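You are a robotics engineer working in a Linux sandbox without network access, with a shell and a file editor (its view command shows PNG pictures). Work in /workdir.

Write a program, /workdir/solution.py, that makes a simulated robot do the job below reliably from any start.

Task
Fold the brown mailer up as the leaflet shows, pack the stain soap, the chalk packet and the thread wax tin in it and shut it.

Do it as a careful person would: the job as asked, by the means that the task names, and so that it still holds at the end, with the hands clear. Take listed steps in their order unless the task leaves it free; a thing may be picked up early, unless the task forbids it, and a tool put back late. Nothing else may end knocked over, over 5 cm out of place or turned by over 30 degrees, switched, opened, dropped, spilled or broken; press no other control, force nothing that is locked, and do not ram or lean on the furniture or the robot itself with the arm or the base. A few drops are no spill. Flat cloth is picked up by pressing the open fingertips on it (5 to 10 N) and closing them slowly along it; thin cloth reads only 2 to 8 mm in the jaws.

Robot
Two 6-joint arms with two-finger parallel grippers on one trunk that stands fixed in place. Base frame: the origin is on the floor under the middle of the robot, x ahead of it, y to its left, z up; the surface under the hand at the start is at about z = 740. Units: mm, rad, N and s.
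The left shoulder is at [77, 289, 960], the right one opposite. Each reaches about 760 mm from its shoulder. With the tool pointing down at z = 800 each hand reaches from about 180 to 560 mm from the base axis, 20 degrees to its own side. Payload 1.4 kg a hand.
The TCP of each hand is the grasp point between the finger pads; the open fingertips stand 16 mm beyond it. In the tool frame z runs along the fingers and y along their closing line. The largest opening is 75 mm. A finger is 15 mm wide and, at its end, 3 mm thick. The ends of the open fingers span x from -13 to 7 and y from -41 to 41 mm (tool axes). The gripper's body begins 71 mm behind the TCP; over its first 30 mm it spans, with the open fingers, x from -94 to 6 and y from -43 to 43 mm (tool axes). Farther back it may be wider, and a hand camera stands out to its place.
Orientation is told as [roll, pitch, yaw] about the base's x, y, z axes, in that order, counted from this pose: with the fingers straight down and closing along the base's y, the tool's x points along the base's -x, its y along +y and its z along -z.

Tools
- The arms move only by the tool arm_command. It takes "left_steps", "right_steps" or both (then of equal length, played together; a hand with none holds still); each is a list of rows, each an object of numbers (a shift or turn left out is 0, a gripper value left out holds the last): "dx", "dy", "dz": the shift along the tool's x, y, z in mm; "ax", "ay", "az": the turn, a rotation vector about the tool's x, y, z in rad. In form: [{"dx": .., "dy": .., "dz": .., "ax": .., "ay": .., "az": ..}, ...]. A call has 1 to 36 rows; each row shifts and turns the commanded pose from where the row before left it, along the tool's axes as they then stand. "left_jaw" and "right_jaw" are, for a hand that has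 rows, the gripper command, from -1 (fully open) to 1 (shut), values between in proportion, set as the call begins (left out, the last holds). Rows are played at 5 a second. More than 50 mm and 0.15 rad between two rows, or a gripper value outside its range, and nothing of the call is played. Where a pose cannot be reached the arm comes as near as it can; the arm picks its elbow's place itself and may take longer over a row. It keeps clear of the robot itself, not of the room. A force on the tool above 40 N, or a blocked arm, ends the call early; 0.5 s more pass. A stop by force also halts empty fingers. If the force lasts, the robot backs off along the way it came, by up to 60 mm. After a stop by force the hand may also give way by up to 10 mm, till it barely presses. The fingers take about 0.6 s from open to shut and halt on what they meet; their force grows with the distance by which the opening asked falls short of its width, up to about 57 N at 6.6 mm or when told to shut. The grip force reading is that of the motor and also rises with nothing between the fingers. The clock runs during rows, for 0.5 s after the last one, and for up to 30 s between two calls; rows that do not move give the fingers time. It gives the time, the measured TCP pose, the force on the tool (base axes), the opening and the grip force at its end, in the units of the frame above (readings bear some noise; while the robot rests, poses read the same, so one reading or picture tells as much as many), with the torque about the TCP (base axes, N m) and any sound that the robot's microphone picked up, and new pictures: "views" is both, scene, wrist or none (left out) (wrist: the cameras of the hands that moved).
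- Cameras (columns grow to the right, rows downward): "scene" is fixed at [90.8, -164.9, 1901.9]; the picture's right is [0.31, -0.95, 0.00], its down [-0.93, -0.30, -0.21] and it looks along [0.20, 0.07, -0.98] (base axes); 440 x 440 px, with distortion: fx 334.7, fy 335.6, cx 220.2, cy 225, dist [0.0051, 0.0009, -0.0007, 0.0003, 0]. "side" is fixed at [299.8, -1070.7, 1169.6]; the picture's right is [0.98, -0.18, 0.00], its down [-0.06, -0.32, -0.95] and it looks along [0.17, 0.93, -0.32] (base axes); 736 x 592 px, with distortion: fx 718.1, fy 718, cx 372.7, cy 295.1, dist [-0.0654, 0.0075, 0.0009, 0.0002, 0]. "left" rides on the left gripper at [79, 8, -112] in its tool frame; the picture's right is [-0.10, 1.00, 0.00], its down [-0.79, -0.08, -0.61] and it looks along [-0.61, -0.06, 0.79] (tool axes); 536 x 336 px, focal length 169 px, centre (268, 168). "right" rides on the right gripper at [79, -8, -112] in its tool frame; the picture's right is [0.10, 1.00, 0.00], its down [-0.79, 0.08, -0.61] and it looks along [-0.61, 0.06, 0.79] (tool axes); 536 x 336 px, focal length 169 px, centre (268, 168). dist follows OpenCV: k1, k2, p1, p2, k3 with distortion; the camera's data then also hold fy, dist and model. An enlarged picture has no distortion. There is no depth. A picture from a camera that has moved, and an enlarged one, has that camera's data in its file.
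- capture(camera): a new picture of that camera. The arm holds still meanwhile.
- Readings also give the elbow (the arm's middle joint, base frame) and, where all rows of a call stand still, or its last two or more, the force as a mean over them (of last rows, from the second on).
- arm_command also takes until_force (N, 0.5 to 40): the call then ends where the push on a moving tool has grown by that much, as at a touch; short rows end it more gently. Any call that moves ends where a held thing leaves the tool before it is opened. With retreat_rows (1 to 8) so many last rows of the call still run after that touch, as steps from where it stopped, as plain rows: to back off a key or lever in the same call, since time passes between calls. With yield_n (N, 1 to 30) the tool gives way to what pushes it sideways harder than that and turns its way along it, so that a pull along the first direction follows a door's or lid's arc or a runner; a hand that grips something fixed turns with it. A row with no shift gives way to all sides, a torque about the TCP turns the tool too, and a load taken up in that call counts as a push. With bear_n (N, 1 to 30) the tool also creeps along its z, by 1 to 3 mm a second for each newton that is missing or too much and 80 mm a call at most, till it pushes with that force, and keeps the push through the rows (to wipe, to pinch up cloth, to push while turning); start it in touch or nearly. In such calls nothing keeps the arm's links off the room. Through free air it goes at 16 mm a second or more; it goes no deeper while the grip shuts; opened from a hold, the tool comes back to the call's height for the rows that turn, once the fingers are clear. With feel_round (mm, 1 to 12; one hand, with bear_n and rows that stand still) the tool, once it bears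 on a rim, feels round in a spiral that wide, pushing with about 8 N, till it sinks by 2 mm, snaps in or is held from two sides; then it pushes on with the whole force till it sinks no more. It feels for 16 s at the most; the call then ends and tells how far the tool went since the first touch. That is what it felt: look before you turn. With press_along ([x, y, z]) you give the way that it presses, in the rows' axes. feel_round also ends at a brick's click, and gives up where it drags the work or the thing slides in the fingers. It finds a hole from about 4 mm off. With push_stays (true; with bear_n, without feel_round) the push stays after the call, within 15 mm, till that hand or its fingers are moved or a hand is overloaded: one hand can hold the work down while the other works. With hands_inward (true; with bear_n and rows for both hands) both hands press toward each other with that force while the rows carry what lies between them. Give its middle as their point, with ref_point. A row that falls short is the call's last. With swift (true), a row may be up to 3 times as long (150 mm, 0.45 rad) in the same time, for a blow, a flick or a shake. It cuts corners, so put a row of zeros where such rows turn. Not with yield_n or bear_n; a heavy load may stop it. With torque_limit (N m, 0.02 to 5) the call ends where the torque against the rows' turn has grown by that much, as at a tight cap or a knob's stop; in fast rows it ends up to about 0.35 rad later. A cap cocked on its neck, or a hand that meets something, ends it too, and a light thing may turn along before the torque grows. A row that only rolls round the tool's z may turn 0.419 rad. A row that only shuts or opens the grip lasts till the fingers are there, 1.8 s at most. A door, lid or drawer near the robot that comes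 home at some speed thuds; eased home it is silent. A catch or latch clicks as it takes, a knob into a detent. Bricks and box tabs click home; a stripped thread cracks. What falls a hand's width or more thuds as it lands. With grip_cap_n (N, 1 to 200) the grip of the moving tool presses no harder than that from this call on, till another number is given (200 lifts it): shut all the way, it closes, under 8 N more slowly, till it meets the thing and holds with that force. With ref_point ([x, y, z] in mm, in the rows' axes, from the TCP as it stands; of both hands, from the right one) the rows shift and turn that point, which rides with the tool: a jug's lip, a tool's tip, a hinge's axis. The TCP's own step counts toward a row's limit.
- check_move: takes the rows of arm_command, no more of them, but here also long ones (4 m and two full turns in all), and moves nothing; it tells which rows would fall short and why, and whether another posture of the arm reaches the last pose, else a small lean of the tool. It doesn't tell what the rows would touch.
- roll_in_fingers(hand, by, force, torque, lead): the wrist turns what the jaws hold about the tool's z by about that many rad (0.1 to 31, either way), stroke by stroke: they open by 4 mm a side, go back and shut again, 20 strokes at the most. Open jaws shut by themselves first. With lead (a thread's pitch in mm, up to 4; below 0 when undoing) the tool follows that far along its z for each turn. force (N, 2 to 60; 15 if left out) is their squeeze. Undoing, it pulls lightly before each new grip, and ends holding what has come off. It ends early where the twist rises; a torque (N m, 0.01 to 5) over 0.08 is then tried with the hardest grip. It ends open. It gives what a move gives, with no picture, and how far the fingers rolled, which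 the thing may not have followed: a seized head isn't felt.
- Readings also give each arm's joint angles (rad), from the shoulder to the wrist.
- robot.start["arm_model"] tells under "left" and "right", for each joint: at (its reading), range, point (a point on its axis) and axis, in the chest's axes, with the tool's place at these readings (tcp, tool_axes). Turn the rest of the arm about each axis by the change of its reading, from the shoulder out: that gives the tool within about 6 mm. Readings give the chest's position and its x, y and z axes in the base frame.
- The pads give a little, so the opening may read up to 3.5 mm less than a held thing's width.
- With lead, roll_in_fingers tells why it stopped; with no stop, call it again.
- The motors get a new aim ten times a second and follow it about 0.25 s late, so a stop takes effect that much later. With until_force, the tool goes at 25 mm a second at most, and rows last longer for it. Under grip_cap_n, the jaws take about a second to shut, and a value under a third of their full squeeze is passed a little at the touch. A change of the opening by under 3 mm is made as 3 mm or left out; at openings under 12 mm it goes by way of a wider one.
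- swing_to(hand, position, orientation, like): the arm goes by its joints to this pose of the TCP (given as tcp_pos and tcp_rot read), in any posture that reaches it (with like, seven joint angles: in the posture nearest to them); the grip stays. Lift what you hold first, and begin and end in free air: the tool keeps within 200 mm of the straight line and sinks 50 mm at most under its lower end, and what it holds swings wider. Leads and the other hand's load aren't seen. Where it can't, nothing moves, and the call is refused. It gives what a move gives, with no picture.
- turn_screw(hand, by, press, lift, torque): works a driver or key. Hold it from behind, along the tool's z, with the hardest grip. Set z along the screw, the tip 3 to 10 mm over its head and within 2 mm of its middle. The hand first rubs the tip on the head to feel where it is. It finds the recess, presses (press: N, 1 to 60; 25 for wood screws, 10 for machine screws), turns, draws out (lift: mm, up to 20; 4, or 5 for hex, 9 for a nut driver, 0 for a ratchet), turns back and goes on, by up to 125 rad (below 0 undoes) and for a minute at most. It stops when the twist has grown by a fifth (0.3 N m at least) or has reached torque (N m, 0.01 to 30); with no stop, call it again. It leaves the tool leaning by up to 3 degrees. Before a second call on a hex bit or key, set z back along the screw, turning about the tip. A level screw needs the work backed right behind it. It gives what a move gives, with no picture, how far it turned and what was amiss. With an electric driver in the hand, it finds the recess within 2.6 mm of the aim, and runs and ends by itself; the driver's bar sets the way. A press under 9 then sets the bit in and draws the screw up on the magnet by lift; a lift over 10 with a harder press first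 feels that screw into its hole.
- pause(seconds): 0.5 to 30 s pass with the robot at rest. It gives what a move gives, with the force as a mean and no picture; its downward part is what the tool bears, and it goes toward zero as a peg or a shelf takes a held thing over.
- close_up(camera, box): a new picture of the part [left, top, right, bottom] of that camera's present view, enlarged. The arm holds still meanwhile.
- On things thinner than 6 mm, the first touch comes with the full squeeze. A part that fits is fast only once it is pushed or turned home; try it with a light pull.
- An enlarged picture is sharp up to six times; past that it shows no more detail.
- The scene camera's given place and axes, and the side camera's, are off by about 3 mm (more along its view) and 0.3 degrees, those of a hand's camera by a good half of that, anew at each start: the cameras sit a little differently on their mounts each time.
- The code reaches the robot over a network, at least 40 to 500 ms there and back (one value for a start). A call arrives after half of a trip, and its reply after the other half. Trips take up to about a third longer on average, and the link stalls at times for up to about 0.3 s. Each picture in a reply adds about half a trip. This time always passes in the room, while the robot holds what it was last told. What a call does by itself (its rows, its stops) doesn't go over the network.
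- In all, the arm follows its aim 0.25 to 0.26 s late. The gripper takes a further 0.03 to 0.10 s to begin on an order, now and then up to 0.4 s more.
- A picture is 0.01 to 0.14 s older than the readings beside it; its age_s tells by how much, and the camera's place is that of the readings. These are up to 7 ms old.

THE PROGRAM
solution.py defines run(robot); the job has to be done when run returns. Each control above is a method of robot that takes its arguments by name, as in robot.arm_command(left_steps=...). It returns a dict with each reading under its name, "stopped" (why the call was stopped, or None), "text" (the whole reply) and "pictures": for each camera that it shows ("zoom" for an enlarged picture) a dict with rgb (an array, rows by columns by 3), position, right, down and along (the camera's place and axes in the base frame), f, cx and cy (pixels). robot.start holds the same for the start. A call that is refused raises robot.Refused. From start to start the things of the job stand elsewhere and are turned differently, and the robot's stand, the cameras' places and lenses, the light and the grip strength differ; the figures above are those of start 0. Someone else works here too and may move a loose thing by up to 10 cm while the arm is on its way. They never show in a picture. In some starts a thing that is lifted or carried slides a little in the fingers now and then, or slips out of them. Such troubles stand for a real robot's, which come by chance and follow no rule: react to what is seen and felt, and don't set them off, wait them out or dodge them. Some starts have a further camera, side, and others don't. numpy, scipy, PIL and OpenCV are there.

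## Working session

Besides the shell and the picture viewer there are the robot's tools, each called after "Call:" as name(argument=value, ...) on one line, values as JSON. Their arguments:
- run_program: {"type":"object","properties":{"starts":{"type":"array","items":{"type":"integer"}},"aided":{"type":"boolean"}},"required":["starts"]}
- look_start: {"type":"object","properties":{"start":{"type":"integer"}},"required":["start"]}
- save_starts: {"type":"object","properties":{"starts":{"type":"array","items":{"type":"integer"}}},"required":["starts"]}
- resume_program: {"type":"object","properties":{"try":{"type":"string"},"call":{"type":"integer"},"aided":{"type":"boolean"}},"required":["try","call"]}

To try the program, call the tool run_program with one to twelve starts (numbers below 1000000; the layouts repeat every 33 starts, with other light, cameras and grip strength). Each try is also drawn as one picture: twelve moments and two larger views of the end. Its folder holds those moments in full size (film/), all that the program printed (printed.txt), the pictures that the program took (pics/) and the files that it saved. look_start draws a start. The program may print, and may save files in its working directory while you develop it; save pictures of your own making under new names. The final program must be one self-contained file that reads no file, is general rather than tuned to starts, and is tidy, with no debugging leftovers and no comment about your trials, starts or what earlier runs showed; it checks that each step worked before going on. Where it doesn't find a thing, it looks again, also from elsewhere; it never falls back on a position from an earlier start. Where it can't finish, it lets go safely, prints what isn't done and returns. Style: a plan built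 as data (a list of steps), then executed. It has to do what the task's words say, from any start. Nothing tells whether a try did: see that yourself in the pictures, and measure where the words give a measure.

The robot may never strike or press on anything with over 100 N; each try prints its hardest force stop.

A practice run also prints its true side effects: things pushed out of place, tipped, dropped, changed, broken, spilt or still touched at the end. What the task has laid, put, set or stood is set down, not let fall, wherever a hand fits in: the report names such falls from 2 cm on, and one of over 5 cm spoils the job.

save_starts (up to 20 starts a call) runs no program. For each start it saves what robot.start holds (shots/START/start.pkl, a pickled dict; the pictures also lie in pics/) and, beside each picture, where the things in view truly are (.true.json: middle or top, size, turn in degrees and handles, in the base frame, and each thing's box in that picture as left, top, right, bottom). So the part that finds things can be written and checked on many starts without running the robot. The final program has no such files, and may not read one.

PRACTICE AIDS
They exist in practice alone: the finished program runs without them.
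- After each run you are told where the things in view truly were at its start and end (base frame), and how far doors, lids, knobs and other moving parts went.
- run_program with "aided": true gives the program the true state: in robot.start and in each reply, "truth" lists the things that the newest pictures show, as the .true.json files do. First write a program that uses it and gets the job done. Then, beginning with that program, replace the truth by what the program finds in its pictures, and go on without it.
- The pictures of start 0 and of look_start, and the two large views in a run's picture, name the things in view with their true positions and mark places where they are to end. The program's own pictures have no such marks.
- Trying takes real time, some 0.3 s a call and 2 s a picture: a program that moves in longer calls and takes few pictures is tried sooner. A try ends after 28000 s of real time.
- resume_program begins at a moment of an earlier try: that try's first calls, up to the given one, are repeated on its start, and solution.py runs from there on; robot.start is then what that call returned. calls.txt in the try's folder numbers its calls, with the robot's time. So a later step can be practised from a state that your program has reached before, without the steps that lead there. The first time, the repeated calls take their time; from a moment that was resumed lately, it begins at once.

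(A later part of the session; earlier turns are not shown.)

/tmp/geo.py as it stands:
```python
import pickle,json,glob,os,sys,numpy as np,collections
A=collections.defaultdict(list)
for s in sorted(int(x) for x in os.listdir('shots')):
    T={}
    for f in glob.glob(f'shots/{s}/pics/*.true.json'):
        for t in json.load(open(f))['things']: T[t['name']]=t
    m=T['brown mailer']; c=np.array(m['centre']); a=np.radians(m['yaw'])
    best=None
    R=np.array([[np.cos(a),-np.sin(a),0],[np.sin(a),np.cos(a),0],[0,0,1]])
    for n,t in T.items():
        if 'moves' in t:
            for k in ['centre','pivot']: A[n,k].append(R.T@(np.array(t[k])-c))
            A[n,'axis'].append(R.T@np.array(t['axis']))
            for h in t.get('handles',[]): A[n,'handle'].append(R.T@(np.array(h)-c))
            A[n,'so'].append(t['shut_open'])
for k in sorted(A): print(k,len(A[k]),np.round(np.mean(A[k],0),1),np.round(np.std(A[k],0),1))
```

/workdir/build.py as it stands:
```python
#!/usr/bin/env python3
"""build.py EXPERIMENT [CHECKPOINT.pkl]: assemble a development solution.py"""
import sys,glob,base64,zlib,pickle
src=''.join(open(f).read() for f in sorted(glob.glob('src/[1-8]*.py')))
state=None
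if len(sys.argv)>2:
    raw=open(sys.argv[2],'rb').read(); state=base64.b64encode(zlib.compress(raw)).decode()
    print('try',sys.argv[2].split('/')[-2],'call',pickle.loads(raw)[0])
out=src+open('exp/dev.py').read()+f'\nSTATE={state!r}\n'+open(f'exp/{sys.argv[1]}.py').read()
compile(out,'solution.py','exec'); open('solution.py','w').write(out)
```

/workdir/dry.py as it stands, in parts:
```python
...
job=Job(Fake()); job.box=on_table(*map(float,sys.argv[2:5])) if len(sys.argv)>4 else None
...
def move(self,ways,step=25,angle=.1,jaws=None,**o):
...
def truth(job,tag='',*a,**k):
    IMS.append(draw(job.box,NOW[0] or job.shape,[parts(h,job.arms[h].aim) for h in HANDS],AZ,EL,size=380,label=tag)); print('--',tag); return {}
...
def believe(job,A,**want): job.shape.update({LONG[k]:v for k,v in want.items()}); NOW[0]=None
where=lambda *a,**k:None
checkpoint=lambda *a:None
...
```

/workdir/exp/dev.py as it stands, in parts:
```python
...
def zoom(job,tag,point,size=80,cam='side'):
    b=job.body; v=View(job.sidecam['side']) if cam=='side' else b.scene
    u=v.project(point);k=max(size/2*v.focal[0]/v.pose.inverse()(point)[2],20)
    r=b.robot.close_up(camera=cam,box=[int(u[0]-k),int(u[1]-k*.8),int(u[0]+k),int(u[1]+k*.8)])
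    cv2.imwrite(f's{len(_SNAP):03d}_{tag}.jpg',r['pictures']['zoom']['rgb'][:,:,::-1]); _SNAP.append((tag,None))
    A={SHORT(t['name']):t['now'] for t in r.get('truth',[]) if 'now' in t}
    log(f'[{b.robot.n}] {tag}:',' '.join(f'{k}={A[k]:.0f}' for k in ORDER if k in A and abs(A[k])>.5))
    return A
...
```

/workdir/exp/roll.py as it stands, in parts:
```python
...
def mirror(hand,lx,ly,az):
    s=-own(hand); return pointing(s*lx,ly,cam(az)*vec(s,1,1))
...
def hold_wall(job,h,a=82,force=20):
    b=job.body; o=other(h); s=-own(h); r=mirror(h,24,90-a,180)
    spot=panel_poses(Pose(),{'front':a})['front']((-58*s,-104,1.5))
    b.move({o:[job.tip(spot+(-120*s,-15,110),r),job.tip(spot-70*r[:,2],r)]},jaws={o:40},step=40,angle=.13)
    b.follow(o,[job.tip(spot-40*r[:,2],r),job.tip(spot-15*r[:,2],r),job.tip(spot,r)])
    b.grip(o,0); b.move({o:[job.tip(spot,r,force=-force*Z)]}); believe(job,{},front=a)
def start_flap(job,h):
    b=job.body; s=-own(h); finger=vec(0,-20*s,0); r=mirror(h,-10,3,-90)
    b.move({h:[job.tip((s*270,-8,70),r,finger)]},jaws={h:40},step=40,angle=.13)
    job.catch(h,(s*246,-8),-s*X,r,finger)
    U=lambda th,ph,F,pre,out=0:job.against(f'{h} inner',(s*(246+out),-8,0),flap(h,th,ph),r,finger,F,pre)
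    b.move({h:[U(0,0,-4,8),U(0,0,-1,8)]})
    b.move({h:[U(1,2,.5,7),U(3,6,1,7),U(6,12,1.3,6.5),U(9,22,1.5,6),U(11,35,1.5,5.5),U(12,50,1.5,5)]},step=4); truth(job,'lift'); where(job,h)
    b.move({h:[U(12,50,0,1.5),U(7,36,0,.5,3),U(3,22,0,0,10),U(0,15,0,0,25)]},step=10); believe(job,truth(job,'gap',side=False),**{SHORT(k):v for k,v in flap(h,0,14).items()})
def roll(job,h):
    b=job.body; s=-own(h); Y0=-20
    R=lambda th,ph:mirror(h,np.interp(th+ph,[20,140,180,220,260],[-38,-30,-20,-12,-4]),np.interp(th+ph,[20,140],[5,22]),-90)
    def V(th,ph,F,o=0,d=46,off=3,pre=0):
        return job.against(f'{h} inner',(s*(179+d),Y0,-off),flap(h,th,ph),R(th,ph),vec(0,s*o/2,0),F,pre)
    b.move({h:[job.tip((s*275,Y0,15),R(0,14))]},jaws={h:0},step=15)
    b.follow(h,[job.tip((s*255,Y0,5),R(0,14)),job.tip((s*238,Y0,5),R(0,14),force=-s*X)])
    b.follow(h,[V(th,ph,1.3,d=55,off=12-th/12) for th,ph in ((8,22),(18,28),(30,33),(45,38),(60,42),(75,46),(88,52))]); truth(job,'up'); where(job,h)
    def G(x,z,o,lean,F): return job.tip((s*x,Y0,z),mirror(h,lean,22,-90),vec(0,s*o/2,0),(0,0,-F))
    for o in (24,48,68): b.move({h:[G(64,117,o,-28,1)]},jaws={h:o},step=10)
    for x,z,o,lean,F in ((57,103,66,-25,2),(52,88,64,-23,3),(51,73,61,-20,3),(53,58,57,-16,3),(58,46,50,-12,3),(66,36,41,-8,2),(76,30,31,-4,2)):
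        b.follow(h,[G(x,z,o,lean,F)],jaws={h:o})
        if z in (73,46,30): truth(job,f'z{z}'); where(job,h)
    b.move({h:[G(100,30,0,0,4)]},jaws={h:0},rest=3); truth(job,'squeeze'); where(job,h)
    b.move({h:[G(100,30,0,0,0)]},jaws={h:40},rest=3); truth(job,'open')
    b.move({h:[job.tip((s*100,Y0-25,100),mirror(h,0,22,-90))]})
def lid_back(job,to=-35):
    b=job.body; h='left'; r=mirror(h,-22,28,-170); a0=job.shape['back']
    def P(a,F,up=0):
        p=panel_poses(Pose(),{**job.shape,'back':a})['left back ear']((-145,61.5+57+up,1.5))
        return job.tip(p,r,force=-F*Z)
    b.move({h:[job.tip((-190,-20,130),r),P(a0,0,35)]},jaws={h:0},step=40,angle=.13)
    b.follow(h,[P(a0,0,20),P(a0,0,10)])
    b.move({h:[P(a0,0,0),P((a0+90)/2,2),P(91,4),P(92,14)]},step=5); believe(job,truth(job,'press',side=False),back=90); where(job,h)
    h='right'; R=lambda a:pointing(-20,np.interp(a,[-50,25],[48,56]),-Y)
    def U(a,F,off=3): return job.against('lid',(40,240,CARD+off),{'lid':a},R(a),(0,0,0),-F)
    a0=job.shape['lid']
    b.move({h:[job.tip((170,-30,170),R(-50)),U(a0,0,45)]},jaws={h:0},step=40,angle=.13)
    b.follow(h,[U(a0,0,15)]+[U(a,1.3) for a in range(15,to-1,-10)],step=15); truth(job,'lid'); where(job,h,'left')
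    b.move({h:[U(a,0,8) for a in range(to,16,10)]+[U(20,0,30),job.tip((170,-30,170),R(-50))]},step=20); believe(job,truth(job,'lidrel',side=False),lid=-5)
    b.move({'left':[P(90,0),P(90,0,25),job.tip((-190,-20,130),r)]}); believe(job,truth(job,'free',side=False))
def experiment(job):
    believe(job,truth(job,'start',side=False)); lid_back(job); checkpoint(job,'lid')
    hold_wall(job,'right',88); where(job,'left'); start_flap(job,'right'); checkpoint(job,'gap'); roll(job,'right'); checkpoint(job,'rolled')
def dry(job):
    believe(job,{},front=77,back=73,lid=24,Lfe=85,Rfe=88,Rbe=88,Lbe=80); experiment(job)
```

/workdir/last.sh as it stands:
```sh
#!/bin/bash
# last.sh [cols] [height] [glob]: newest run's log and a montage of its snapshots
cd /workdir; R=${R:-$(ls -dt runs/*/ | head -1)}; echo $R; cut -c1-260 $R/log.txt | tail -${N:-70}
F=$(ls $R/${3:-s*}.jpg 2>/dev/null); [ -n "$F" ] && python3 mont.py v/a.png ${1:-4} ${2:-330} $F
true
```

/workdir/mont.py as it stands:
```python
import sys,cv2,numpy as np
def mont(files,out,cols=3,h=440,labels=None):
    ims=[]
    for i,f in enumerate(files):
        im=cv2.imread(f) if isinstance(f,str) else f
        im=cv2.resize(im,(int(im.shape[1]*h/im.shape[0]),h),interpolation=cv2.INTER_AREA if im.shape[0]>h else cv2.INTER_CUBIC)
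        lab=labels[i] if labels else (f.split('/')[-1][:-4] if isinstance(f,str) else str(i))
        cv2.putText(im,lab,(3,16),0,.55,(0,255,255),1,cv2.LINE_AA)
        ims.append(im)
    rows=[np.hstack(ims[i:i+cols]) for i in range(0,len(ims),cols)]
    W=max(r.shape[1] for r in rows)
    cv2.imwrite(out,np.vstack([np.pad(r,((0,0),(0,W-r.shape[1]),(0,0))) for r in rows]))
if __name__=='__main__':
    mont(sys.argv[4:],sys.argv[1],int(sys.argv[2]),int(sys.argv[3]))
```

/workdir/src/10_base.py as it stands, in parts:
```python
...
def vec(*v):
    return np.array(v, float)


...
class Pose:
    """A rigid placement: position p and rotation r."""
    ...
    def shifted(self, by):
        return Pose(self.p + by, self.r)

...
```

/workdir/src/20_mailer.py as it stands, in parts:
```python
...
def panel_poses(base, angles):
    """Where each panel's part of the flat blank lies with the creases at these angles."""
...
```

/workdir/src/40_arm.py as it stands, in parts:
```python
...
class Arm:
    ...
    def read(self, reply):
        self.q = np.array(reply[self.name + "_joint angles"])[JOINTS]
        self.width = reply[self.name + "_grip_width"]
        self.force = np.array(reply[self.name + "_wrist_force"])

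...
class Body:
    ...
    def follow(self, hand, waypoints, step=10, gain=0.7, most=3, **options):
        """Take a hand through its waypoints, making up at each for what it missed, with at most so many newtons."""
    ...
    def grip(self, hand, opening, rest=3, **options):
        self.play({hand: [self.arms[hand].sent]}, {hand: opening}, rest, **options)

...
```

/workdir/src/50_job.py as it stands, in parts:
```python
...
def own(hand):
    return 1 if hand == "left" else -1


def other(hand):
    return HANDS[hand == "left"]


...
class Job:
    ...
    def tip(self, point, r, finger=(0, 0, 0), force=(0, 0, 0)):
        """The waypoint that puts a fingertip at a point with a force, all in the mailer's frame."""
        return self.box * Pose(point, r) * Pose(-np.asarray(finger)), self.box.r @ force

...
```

```bash
cd /workdir && ./last.sh 7 260
```

```text
runs/046_start14/
[232] start: front=78 back=74 Lfe=85 Rfe=83 Rbe=82 Ltop=1 Rtop=1 lid=24 | ? Lbe,tuck | ([409.0, -3.0, 741.0], -90.0, 0)
    misses (-4 -3 0) (-2 1 1)
[237] press: front=78 back=92 Lfe=85 Lbe=79 Rbe=82 Ltop=1 lid=24 tuck=1 | ? Rfe,Router,Rtop,Rinner,Rwing | ([409.0, -3.0, 742.0], -90.0, 0)
     l tip [-107.6   16.3   58.8] miss [0.7 1.  1.9] read [ -0.   -0.9 -13.2] felt [  1.1   0.7 -15.9] w 0.0
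    misses (-4 -1 7) (-1 5 8) (0 -1 -2) (-1 -1 -0) (0 -1 -0) (0 -4 -5) (-4 -3 -1)
[247] lid: front=78 back=92 Lfe=85 Lbe=79 Ltop=1 lid=-32 tuck=-1 | ? Rfe,Rbe,Router,Rtop,Rinner | ([411.0, -4.0, 742.0], -89.0, 0)
     r tip [ 36.4 111.  163.9] miss [-3.6 -3.3 -1. ] read [-2.2  7.4 -0.2] felt [ 0.7  1.7 -1.1] w 0.0
     l tip [-107.6   16.6   59. ] miss [0.6 1.3 2.1] read [  0.2  -2.1 -11. ] felt [  0.3   0.1 -14.5] w 0.0
[249] lidrel: front=78 back=92 Lfe=85 Rfe=83 Lbe=79 Ltop=1 lid=-7 | ? Rbe,Router,Rtop,Rinner,tuck | ([411.0, -4.0, 742.0], -89.0, 0)
[251] free: front=78 back=83 Lfe=85 Rfe=83 Lbe=80 Rbe=82 Ltop=1 Rtop=1 lid=-8 | ? Rinner,tuck | ([411.0, -4.0, 741.0], -89.0, 0)
checkpoint lid at call 251
     l tip [-56.2 -61.6  43.4] miss [ 1.8  1.4 -0.6] read [  1.4   1.4 -24.2] felt [ -0.7  -0.5 -17.6] w 2.5
  land [255.6  -8.6   0.7] catch [255.8  -9.4   0.3] felt [-6.9 -0.4 -6.6]
    misses (-2 0 3) (-3 0 -1) (0 -1 0)
[265] lift: front=87 back=84 Lfe=84 Rfe=83 Lbe=79 Rbe=82 Ltop=1 Router=6 Rtop=44 Rinner=15 lid=-14 | ? Linner,Lwing,tuck | ([413.0, -5.0, 742.0], -90.0, 0)
     r tip [188.3  -7.2  75.5] miss [-1.   0.8 -6.3] read [-3.7 -0.2  2.1] felt [-3.1 -0.5 -2.2] w 40.1
[267] gap: front=87 back=81 Lfe=84 Rfe=83 Lbe=79 Rbe=82 Ltop=1 Rtop=19 | ? Linner,lid,Lwing,Rwing,tuck | ([413.0, -5.0, 742.0], -90.0, 0)
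checkpoint gap at call 267
    misses (4 0 1) (-0 -4 -2) (-2 1 2) (-2 0 2) (-1 1 -1) (1 -1 -0) (0 -1 -0) (1 -2 -1) (2 -2 3)
[279] up: front=87 back=82 Lfe=84 Rfe=90 Lbe=79 Rbe=91 Ltop=1 Router=90 Rtop=35 Rinner=8 lid=-12 | ? Linner,Lwing,tuck | ([413.0, -5.0, 742.0], -90.0, 0)
     r tip [ 66.5 -21.6 119.9] miss [ 1.6 -1.6  3.2] read [-1.4 -0.2 -3. ] felt [-2.4  1.3 -3.3] w 0.0
    misses (-1 2 2) (-1 2 -0) (0 2 2)
[287] z73: front=87 back=80 Lfe=84 Rfe=90 Lbe=79 Rbe=93 Router=89 Rtop=71 Rinner=22 lid=-6 | ? Ltop,Linner,Lwing,tuck | ([413.0, -5.0, 742.0], -89.0, 0)
     r tip [ 79.9 -18.4  64.2] miss [0.2 1.6 1.6] read [-2.1  2.5 -3. ] felt [-1.1  0.5 -6.3] w 61.4
    misses (1 3 1) (1 1 -0)
[291] z46: front=87 back=81 Lfe=84 Rfe=89 Lbe=79 Rbe=92 Ltop=1 Router=89 Rtop=72 Rinner=58 | ? Linner,lid,Lwing,Rwing,tuck | ([413.0, -5.0, 742.0], -89.0, 0)
     r tip [ 83.1 -18.7  40.4] miss [ 0.6  1.3 -0.4] read [-2.5  1.6 -3.9] felt [-0.6 -0.1 -4.5] w 50.9
    misses (1 1 2) (0 1 1)
[295] z30: front=87 back=82 Lfe=84 Rfe=89 Lbe=79 Rbe=89 Ltop=1 Router=89 Rtop=70 Rinner=87 | ? Linner,lid,Lwing,Rwing,tuck | ([413.0, -5.0, 742.0], -89.0, 0)
     r tip [ 91.7 -19.4  29.9] miss [0.2 0.6 1. ] read [-2.2  2.7 -2.9] felt [-0.7 -0.  -4. ] w 32.0
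[298] squeeze: front=87 back=82 Lfe=84 Rfe=90 Lbe=79 Rbe=90 Ltop=1 Router=90 Rtop=70 Rinner=111 | ? Linner,lid,Lwing,Rwing,tuck | ([413.0, -5.0, 741.0], -89.0, 0)
     r tip [102.3 -19.5  27.6] miss [ 2.3  0.5 -2.4] read [-5.   4.1 -4.2] felt [-0.7 -0.9 -3.3] w 8.5
[301] open: front=87 back=83 Lfe=84 Rfe=89 Lbe=79 Rbe=89 Ltop=1 Router=89 Rtop=63 Rinner=96 | ? Linner,lid,Lwing,Rwing,tuck | ([413.0, -5.0, 742.0], -89.0, 0)
checkpoint rolled at call 302
```

View /workdir/v/a.png

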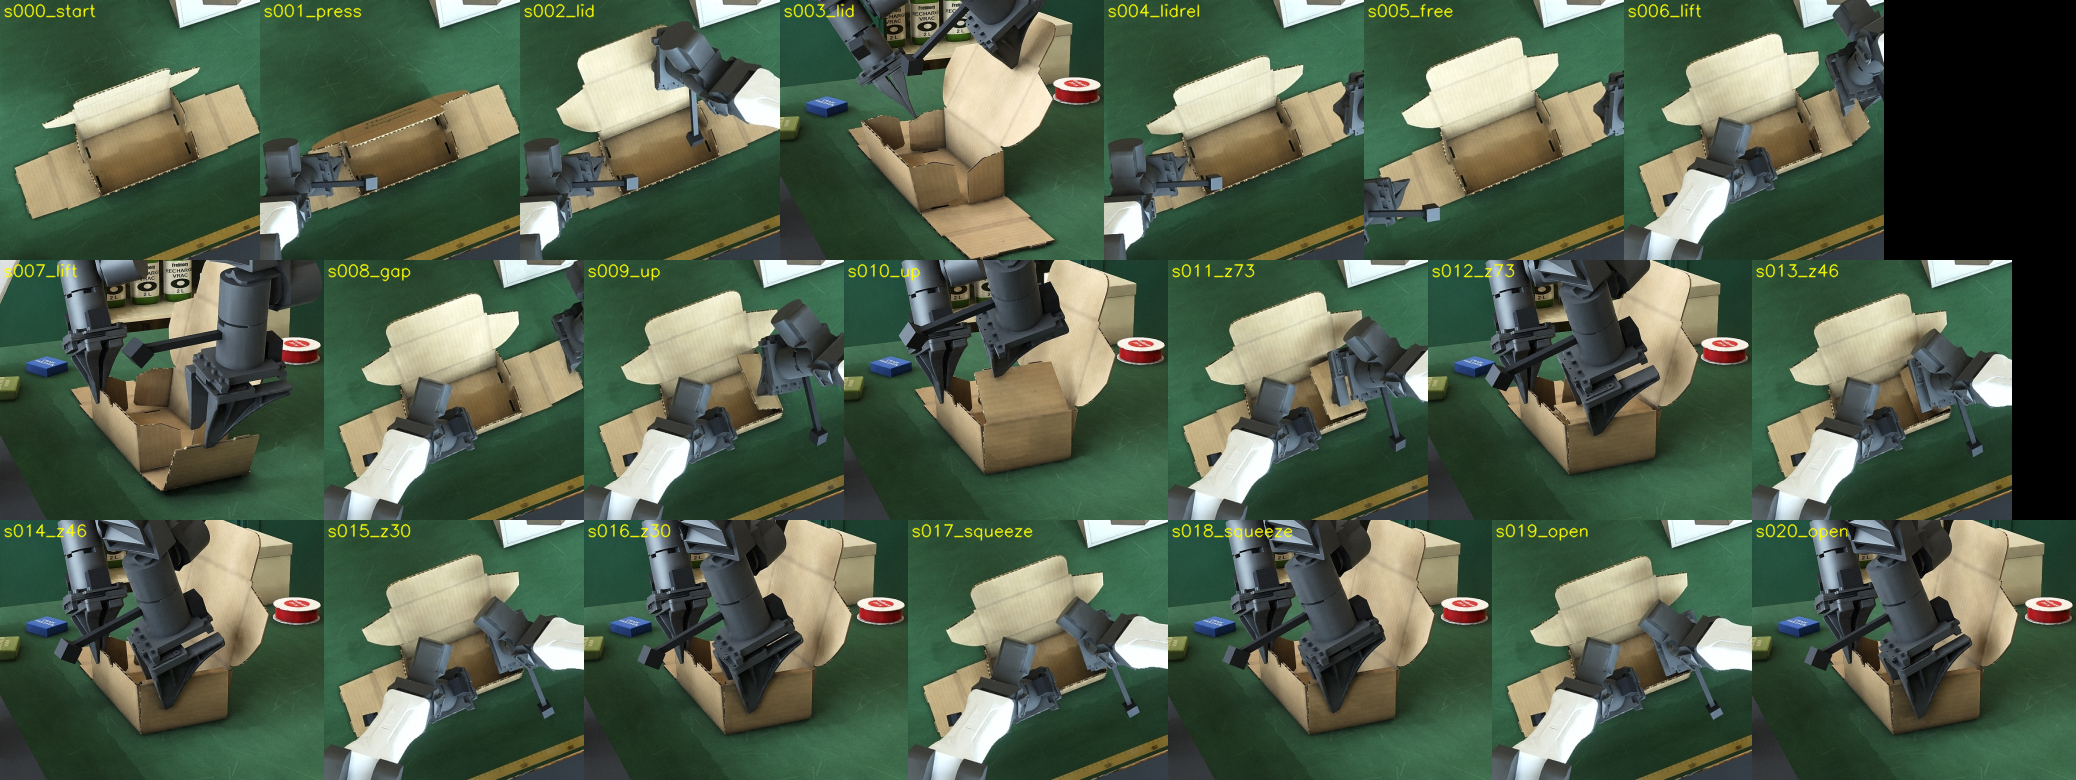

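```bash
cd /workdir && python3 - <<'E'
s=open('exp/roll.py').read()
a=s.index("        if z in (73,46,30)"); b=s.index("def lid_back")
s=s[:a]+'''    truth(job,'z30'); where(job,h)
def G(job,h,x,z,o,lean,F):
    s=-own(h); return job.tip((s*x,-20,z),mirror(h,lean,22,-90),vec(0,s*o/2,0),(0,0,-F))
def squeeze(job,h):
    b=job.body
    b.move({h:[G(job,h,88,30,20,0,3)]},jaws={h:20},rest=1); truth(job,'o20',side=False)
    b.move({h:[G(job,h,100,30,0,0,4)]},jaws={h:0},rest=3); truth(job,'squeeze'); where(job,h)
    b.move({h:[G(job,h,100,30,0,0,0)]},jaws={h:40},rest=3); truth(job,'open')
def unhold(job,o):
    b=job.body; p=job.arms[o].goal; b.move({o:[p]},step=5); b.grip(o,40); b.move({o:[p.shifted(-60*p.r[:,2])]})
def press_ear(job,h,F=6):
    b=job.body; r=mirror(h,-22,28,-170); a0=job.shape['back']; s=-own(h)
    def P(a,F,up=0):
        p=panel_poses(Pose(),{**job.shape,'back':a})[h+' back ear']((145*s,61.5+57+up,1.5))
        return job.tip(p,r,force=-F*Z)
    b.move({h:[job.tip((150*s,-40,130),r),P(a0,0,35)]},jaws={h:0},step=40,angle=.13)
    b.follow(h,[P(a0,0,20),P(a0,0,10)])
    b.move({h:[P(a0,0,0),P((a0+90)/2,2),P(91,4),P(92,F)]},step=5); believe(job,truth(job,'press',side=False),back=90); where(job,h)
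'''+s[b:]
a=s.index("def experiment"); b=s.index("def dry")
s=s[:a]+'''def experiment(job):
    roll(job,'right'); checkpoint(job,'z30'); unhold(job,'left'); press_ear(job,'left'); checkpoint(job,'pressed'); squeeze(job,'right'); checkpoint(job,'squeezed')
'''+'''def dry(job):
    believe(job,{},front=77,back=83,lid=-8,Lfe=85,Rfe=88,Rbe=88,Lbe=80); hold_wall(job,'right',88); start_flap(job,'right'); experiment(job)
'''
open('exp/roll.py','w').write(s)
E
./dry.py roll 408 -3 -90 | tail -16 | cut -c1-150 && ./build.py roll runs/046_start14/ck_gap.pkl
```

```text
          r arms 63 body 100 J 54 | l:f+/front=0 l:f-/front=0 r:f+/Rinner=0 r:f-/Rfe=4 r:f-/Router=1 r:f-/Rtop=7 r:body/Rinner=4
          r arms 56 body 102 J 55 | l:f+/front=0 l:f-/front=0 r:f+/Rinner=0 r:f-/Rfe=4 r:f-/Router=1 r:f-/Rtop=5 r:body/Rinner=0
          r arms 46 body 103 J 57 | l:f+/front=0 l:f-/front=0 r:f+/Rinner=0 r:f-/Rfe=4 r:f-/Router=1 r:f-/Rtop=3 r:f-/Rinner=7 r:body/Rinner=0
-- z30
          l arms 44 body 103 J 58 | l:f+/front=0 l:f-/front=0 r:f+/Rinner=0 r:f-/Rfe=4 r:f-/Router=1 r:f-/Rtop=3 r:f-/Rinner=7 r:body/Rinner=0
          l arms 55 body 103 J 56 | r:f+/Rinner=0 r:f-/Rfe=4 r:f-/Router=1 r:f-/Rtop=3 r:f-/Rinner=7 r:body/Rinner=0
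          l arms 86 body 82 J 22 | r:f+/Rinner=0 r:f-/Rfe=4 r:f-/Router=1 r:f-/Rtop=3 r:f-/Rinner=7 r:body/Rinner=0
          l arms 105 body 103 J 22 | r:f+/Rinner=0 r:f-/Rfe=4 r:f-/Router=1 r:f-/Rtop=3 r:f-/Rinner=7 r:body/Rinner=0 l:f+/Lbe=8 l:f-/Lbe=8
          l arms 111 body 103 J 22 | l:f+/Lbe=0 l:f-/Lbe=0 r:f+/Rinner=0 r:f-/Rfe=4 r:f-/Router=1 r:f-/Rtop=3 r:f-/Rinner=7 r:body/Rinner=0
-- press
          r arms 111 body 101 J 58 | r:f-/Rfe=5
-- o20
          r arms 112 body 99 J 58 | r:f+/Rfe=0 r:f-/Rfe=0
-- squeeze
          r arms 116 body 107 J 59 | 
-- open
try 046_start14 call 267
```

Call:
resume_program(try="046_start14", call=267, aided=true)

```text
start 14: the program ran to its end; ended at 576 s after 40 calls; force stops 0; side effects: order box left back ear is still touched; order box right inner is still touched; picture: runs/047_start14/film.png
truly, at the start (base frame, mm): brown mailer middle [464.0, -52.0, 741.0], turned 4.0 degrees; stain soap middle [251.0, 278.0, 749.0], turned -108.0 degrees; brown mailer inside top [464.0, -48.0, 743.0], turned 4.0 degrees; chalk packet middle [346.0, 364.0, 748.0], turned -63.0 degrees; thread wax tin middle [315.0, -324.0, 748.0], turned 17.0 degrees; brown mailer left lid wing middle [334.0, 131.0, 741.0], turned to 0.0 degrees (shut 90.0, open 0.0); brown mailer left front ear middle [343.0, -154.0, 741.0], turned to -0.0 degrees (shut 90.0, open 0.0); brown mailer left back ear middle [331.0, 35.0, 741.0], turned to 0.0 degrees (shut 90.0, open 0.0); brown mailer left wall top middle [288.0, -63.0, 741.0], turned to 0.0 degrees (shut 90.0, open 0.0); brown mailer left outer wall middle [326.0, -60.0, 741.0], turned to 0.0 degrees (shut 90.0, open 0.0); brown mailer left inner wall middle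 [251.0, -65.0, 741.0], turned to 0.0 degrees (shut 90.0, open 0.0); brown mailer lid middle [452.0, 138.0, 741.0], turned to -0.0 degrees (shut 90.0, open 0.0); brown mailer tuck flap middle [446.0, 229.0, 741.0], turned to -0.0 degrees (shut 90.0, open 0.0); brown mailer back wall middle [458.0, 44.0, 741.0], turned to -0.0 degrees (shut 90.0, open 0.0); brown mailer front wall middle [470.0, -147.0, 741.0], turned to 0.0 degrees (shut 90.0, open 0.0); brown mailer right lid wing middle [570.0, 146.0, 741.0], turned to 0.0 degrees (shut 90.0, open 0.0)
truly, at the end (base frame, mm): brown mailer middle [412.0, -1.0, 741.0], turned -90.0 degrees; stain soap middle [251.0, 278.0, 749.0], turned -108.0 degrees; brown mailer inside top [416.0, -1.0, 743.0], turned -90.0 degrees; chalk packet middle [346.0, 364.0, 748.0], turned -63.0 degrees; thread wax tin middle [315.0, -324.0, 748.0], turned 17.0 degrees; brown mailer right front ear middle [376.0, -101.0, 776.0], turned to 89.5 degrees (shut 90.0, open 0.0); brown mailer right outer wall middle [411.0, -105.0, 776.0], turned to 89.0 degrees (shut 90.0, open 0.0); brown mailer right inner wall middle [412.0, -90.0, 781.0], turned to 101.6 degrees (shut 90.0, open 0.0); brown mailer right wall top middle [411.0, -103.0, 812.0], turned to 62.5 degrees (shut 90.0, open 0.0); brown mailer left back ear middle [446.0, 102.0, 774.0], turned to 81.6 degrees (shut 90.0, open 0.0); brown mailer left front ear middle [377.0, 101.0, 776.0], turned to 84.4 degrees (shut 90.0, open 0.0); brown mailer right back ear middle [445.0, -102.0, 774.0], turned to 89.5 degrees (shut 90.0, open 0.0); brown mailer left outer wall middle [413.0, 137.0, 742.0], turned to 0.1 degrees (shut 90.0, open 0.0); brown mailer left wall top middle [413.0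, 174.0, 742.0], turned to 0.8 degrees (shut 90.0, open 0.0); brown mailer left lid wing middle [478.0, 116.0, 871.0], turned to 0.0 degrees (shut 90.0, open 0.0); brown mailer front wall middle [349.0, -1.0, 776.0], turned to 86.7 degrees (shut 90.0, open 0.0)
truly, parts that move: brown mailer left lid wing turns from 90 (shut) to 0 (open) degrees: 0 at the start, 0 to 0 on the way, 0 at the end; brown mailer left front ear turns from 90 (shut) to 0 (open) degrees: -0 at the start, -0 to 84.6 on the way, 84.4 at the end; brown mailer left back ear turns from 90 (shut) to 0 (open) degrees: 0 at the start, 0 to 81.6 on the way, 81.6 at the end; brown mailer left wall top turns from 90 (shut) to 0 (open) degrees: 0 at the start, 0 to 1 on the way, 0.8 at the end; brown mailer left outer wall turns from 90 (shut) to 0 (open) degrees: 0 at the start, 0 to 0.1 on the way, 0.1 at the end; brown mailer left inner wall turns from 90 (shut) to 0 (open) degrees: 0 at the start, 0 to 0 on the way, -0 at the end; brown mailer lid turns from 90 (shut) to 0 (open) degrees: -0 at the start, -31.9 to 24.4 on the way, -7.3 at the end; brown mailer tuck flap turns from 90 (shut) to 0 (open) degrees: -0 at the start, -0.9 to 1.1 on the way, -0.9 at the end
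```

```bash
cd /workdir && ./last.sh 6 260
```

```text
runs/047_start14/
    misses (5 -1 1) (-1 -5 -2) (-2 -0 2) (-2 2 2) (-1 0 -2) (1 0 0) (0 -1 1) (0 -2 -1) (1 -2 2)
[279] up: front=87 back=82 Lfe=84 Rfe=90 Lbe=79 Rbe=91 Ltop=1 Router=90 Rtop=36 Rinner=8 lid=-12 | ? Linner,Lwing,tuck | ([413.0, -5.0, 742.0], -90.0, 0)
     r tip [ 66.2 -21.6 118.6] miss [ 1.3 -1.6  1.9] read [-2.1  0.3 -2.5] felt [-2.3  1.  -3.3] w 0.0
    misses (-1 2 2) (-0 2 1) (1 2 1) (1 2 1) (1 2 3) (0 2 3) (1 2 2)
[291] z30: front=87 back=81 Lfe=84 Rfe=89 Lbe=79 Rbe=89 Ltop=1 Router=89 Rtop=66 Rinner=91 | ? Linner,lid,Lwing,Rwing,tuck | ([413.0, -5.0, 742.0], -90.0, 0)
     r tip [ 92.5 -18.   30.8] miss [1.  2.  1.8] read [-3.9  3.5 -4.2] felt [-1.3  0.2 -5.6] w 29.0
checkpoint z30 at call 291
    misses (-4 -2 1) (-2 0 -1)
[299] press: front=87 back=92 Lfe=84 Rfe=89 Lbe=77 Rbe=90 Ltop=1 Router=89 Rtop=66 Rinner=91 lid=-6 | ? Linner,Rwing,tuck | ([412.0, -5.0, 741.0], -90.0, 0)
     l tip [-112.1   13.6   54.1] miss [-3.8 -1.7 -2.9] read [ 1.1 -0.2 -7.4] felt [ 0.6 -0.2 -5.3] w 0.0
checkpoint pressed at call 299
[301] o20: front=87 back=92 Lfe=84 Rfe=90 Lbe=80 Rbe=90 Ltop=1 Router=89 Rtop=68 Rinner=101 lid=-6 | ? Linner,Rwing,tuck | ([412.0, -3.0, 741.0], -90.0, 0)
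[304] squeeze: front=87 back=92 Lfe=84 Rfe=90 Lbe=81 Rbe=90 Ltop=1 Router=90 Rtop=69 Rinner=111 lid=-8 | ? Linner,Rwing,tuck | ([412.0, -1.0, 741.0], -90.0, 0)
     r tip [ 96.4 -23.5  25. ] miss [-3.6 -3.5 -5. ] read [-0.1 -1.8 -4.7] felt [-0.1 -0.1 -5.2] w 8.5
[307] open: front=87 back=92 Lfe=84 Rfe=90 Lbe=82 Rbe=90 Ltop=1 Router=89 Rtop=62 Rinner=102 lid=-8 | ? Linner,Rwing,tuck | ([412.0, -1.0, 741.0], -90.0, 0)
checkpoint squeezed at call 307
```

```bash
cd /workdir && python3 - <<'E'
s=open('exp/roll.py').read()
s=s.replace("""        b.follow(h,[G(x,z,o,lean,F)],jaws={h:o})
""","""        b.follow(h,[G(x,z,o,lean,F)],jaws={h:o})
        if z==73: truth(job,'z73',side=False); unhold(job,other(h)); press_ear(job,other(h)); checkpoint(job,'z73')
        if z in (58,46,36): truth(job,f'z{z}',side=False)
""")
a=s.index("def experiment"); b=s.index("def dry")
s=s[:a]+'''def experiment(job):
    roll(job,'right'); checkpoint(job,'z30'); squeeze(job,'right'); checkpoint(job,'squeezed')
'''+s[b:]
s=s.replace("rest=3); truth(job,'squeeze');","rest=3); truth(job,'squeeze'); zoom(job,'tab',job.box((95,0,5)),120,'scene');")
open('exp/roll.py','w').write(s)
E
./build.py roll runs/046_start14/ck_gap.pkl
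```

```text
try 046_start14 call 267
```

Call:
resume_program(try="046_start14", call=267, aided=true)

```text
start 14: the program ran to its end; ended at 579 s after 45 calls; force stops 0; side effects: order box left back ear is still touched; order box right inner is still touched; picture: runs/048_start14/film.png
truly, at the start (base frame, mm): brown mailer middle [464.0, -52.0, 741.0], turned 4.0 degrees; stain soap middle [251.0, 278.0, 749.0], turned -108.0 degrees; brown mailer inside top [464.0, -48.0, 743.0], turned 4.0 degrees; chalk packet middle [346.0, 364.0, 748.0], turned -63.0 degrees; thread wax tin middle [315.0, -324.0, 748.0], turned 17.0 degrees; brown mailer left lid wing middle [334.0, 131.0, 741.0], turned to 0.0 degrees (shut 90.0, open 0.0); brown mailer left front ear middle [343.0, -154.0, 741.0], turned to -0.0 degrees (shut 90.0, open 0.0); brown mailer left back ear middle [331.0, 35.0, 741.0], turned to 0.0 degrees (shut 90.0, open 0.0); brown mailer left wall top middle [288.0, -63.0, 741.0], turned to 0.0 degrees (shut 90.0, open 0.0); brown mailer left outer wall middle [326.0, -60.0, 741.0], turned to 0.0 degrees (shut 90.0, open 0.0); brown mailer left inner wall middle [251.0, -65.0, 741.0], turned to 0.0 degrees (shut 90.0, open 0.0); brown mailer lid middle [452.0, 138.0, 741.0], turned to -0.0 degrees (shut 90.0, open 0.0); brown mailer tuck flap middle [446.0, 229.0, 741.0], turned to -0.0 degrees (shut 90.0, open 0.0); brown mailer back wall middle [458.0, 44.0, 741.0], turned to -0.0 degrees (shut 90.0, open 0.0); brown mailer front wall middle [470.0, -147.0, 741.0], turned to 0.0 degrees (shut 90.0, open 0.0); brown mailer right lid wing middle [570.0, 146.0, 741.0], turned to 0.0 degrees (shut 90.0, open 0.0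)
truly, at the end (base frame, mm): brown mailer middle [412.0, -1.0, 742.0], turned -90.0 degrees; stain soap middle [251.0, 278.0, 749.0], turned -108.0 degrees; brown mailer inside top [416.0, -1.0, 743.0], turned -90.0 degrees; chalk packet middle [346.0, 364.0, 748.0], turned -63.0 degrees; thread wax tin middle [315.0, -324.0, 748.0], turned 17.0 degrees; brown mailer right front ear middle [376.0, -101.0, 776.0], turned to 89.5 degrees (shut 90.0, open 0.0); brown mailer right outer wall middle [412.0, -105.0, 776.0], turned to 89.1 degrees (shut 90.0, open 0.0); brown mailer right inner wall middle [412.0, -87.0, 779.0], turned to 69.3 degrees (shut 90.0, open 0.0); brown mailer right wall top middle [412.0, -102.0, 811.0], turned to 91.1 degrees (shut 90.0, open 0.0); brown mailer left back ear middle [447.0, 101.0, 774.0], turned to 84.7 degrees (shut 90.0, open 0.0); brown mailer left front ear middle [377.0, 102.0, 776.0], turned to 84.4 degrees (shut 90.0, open 0.0); brown mailer right back ear middle [445.0, -101.0, 774.0], turned to 89.5 degrees (shut 90.0, open 0.0); brown mailer left outer wall middle [413.0, 137.0, 742.0], turned to 0.0 degrees (shut 90.0, open 0.0); brown mailer left lid wing middle [479.0, 116.0, 871.0], turned to 0.0 degrees (shut 90.0, open 0.0); brown mailer left wall top middle [414.0, 175.0, 742.0], turned to 0.9 degrees (shut 90.0, open 0.0); brown mailer front wall middle [349.0, 0.0, 776.0], turned to 86.6 degrees (shut 90.0, open 0.0)
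truly, parts that move: brown mailer left lid wing turns from 90 (shut) to 0 (open) degrees: 0 at the start, 0 to 0 on the way, 0 at the end; brown mailer left front ear turns from 90 (shut) to 0 (open) degrees: -0 at the start, -0 to 84.5 on the way, 84.4 at the end; brown mailer left back ear turns from 90 (shut) to 0 (open) degrees: 0 at the start, 0 to 84.7 on the way, 84.7 at the end; brown mailer left wall top turns from 90 (shut) to 0 (open) degrees: 0 at the start, 0 to 0.9 on the way, 0.9 at the end; brown mailer left outer wall turns from 90 (shut) to 0 (open) degrees: 0 at the start, 0 to 0.1 on the way, 0 at the end; brown mailer left inner wall turns from 90 (shut) to 0 (open) degrees: 0 at the start, 0 to 0 on the way, -0 at the end; brown mailer lid turns from 90 (shut) to 0 (open) degrees: -0 at the start, -0 to -0 on the way, -0 at the end; brown mailer tuck flap turns from 90 (shut) to 0 (open) degrees: -0 at the start, -0 to -0 on the way, -0 at the end
```

```bash
cd /workdir && ./last.sh 6 260
```

```text
runs/048_start14/
    misses (5 -0 2) (0 -3 -1) (-2 -1 3) (-2 -0 0) (-1 0 -2) (1 -0 0) (0 -0 1) (0 -2 -0) (1 -2 2)
[279] up: front=87 back=82 Lfe=84 Rfe=90 Lbe=79 Rbe=91 Ltop=1 Router=90 Rtop=36 Rinner=8 lid=-12 | ? Linner,Lwing,tuck | ([413.0, -5.0, 742.0], -90.0, 0)
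     r tip [ 65.5 -22.1 119.1] miss [ 0.6 -2.1  2.3] read [-2.   1.  -2.1] felt [-2.   1.3 -2.7] w 0.0
    misses (0 2 2) (-1 3 1) (1 3 1)
[286] z73: front=87 back=80 Lfe=84 Rfe=90 Lbe=79 Rbe=93 Router=89 Rtop=70 Rinner=24 lid=-8 | ? Ltop,Linner,Lwing,tuck | ([413.0, -5.0, 742.0], -90.0, 0)
    misses (-4 -0 2) (-2 -1 -0)
[294] press: front=87 back=92 Lfe=84 Rfe=90 Lbe=79 Rbe=90 Ltop=1 Router=89 Rtop=74 Rinner=22 lid=-8 | ? Linner,Rwing,tuck | ([413.0, -5.0, 741.0], -89.0, 0)
     l tip [-110.1   15.8   55.6] miss [-1.8  0.5 -1.4] read [ 1.8 -1.1 -6.6] felt [-0.1 -0.8 -5.1] w 0.0
checkpoint z73 at call 294
    misses (2 3 -0)
[296] z58: front=87 back=92 Lfe=84 Rfe=90 Lbe=80 Rbe=90 Ltop=1 Router=89 Rtop=75 Rinner=37 lid=-8 | ? Linner,Rwing,tuck | ([413.0, -5.0, 741.0], -90.0, 0)
    misses (0 1 1)
[298] z46: front=87 back=92 Lfe=84 Rfe=90 Lbe=80 Rbe=90 Ltop=1 Router=90 Rtop=85 Rinner=40 lid=-8 | ? Linner,Rwing,tuck | ([413.0, -5.0, 741.0], -90.0, 0)
    misses (-1 -1 3)
[300] z36: front=87 back=92 Lfe=84 Rfe=90 Lbe=81 Rbe=90 Ltop=1 Router=90 Rtop=98 Rinner=41 lid=-8 | ? Linner,Rwing,tuck | ([412.0, -3.0, 741.0], -90.0, 0)
    misses (-2 -2 1)
[303] z30: front=87 back=93 Lfe=84 Rfe=90 Lbe=83 Rbe=90 Ltop=1 Router=90 Rtop=98 Rinner=55 lid=-10 | ? Linner,Rwing,tuck | ([412.0, -2.0, 741.0], -91.0, 0)
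     r tip [ 89.  -21.7  29.7] miss [-2.5 -1.7  0.8] read [-2.5  3.5 -4.3] felt [-0.3  0.5 -4.3] w 28.8
checkpoint z30 at call 303
[305] o20: front=87 back=92 Lfe=84 Rfe=90 Lbe=84 Rbe=90 Ltop=1 Router=89 Rtop=98 Rinner=64 lid=-8 | ? Linner,Rwing,tuck | ([412.0, -1.0, 741.0], -91.0, 0)
[308] squeeze: front=87 back=92 Lfe=84 Rfe=90 Lbe=84 Rbe=90 Ltop=1 Router=90 Rtop=92 Rinner=72 lid=-8 | ? Linner,Rwing,tuck | ([412.0, -1.0, 741.0], -91.0, 0)
[309] tab: front=87 Lfe=84 Rfe=90 Lbe=84 Rbe=90 Ltop=1 Router=90 Rtop=91 Rinner=72
     r tip [ 90.6 -21.6  29.3] miss [-9.4 -1.6 -0.7] read [-0.9 -2.9 -7.1] felt [ 1.   0.5 -4.3] w 21.1
[312] open: front=87 back=90 Lfe=84 Rfe=90 Lbe=85 Rbe=90 Ltop=1 Router=89 Rtop=91 Rinner=69 lid=-5 | ? Linner,Rwing,tuck | ([412.0, -1.0, 742.0], -90.0, 0)
checkpoint squeezed at call 312
```

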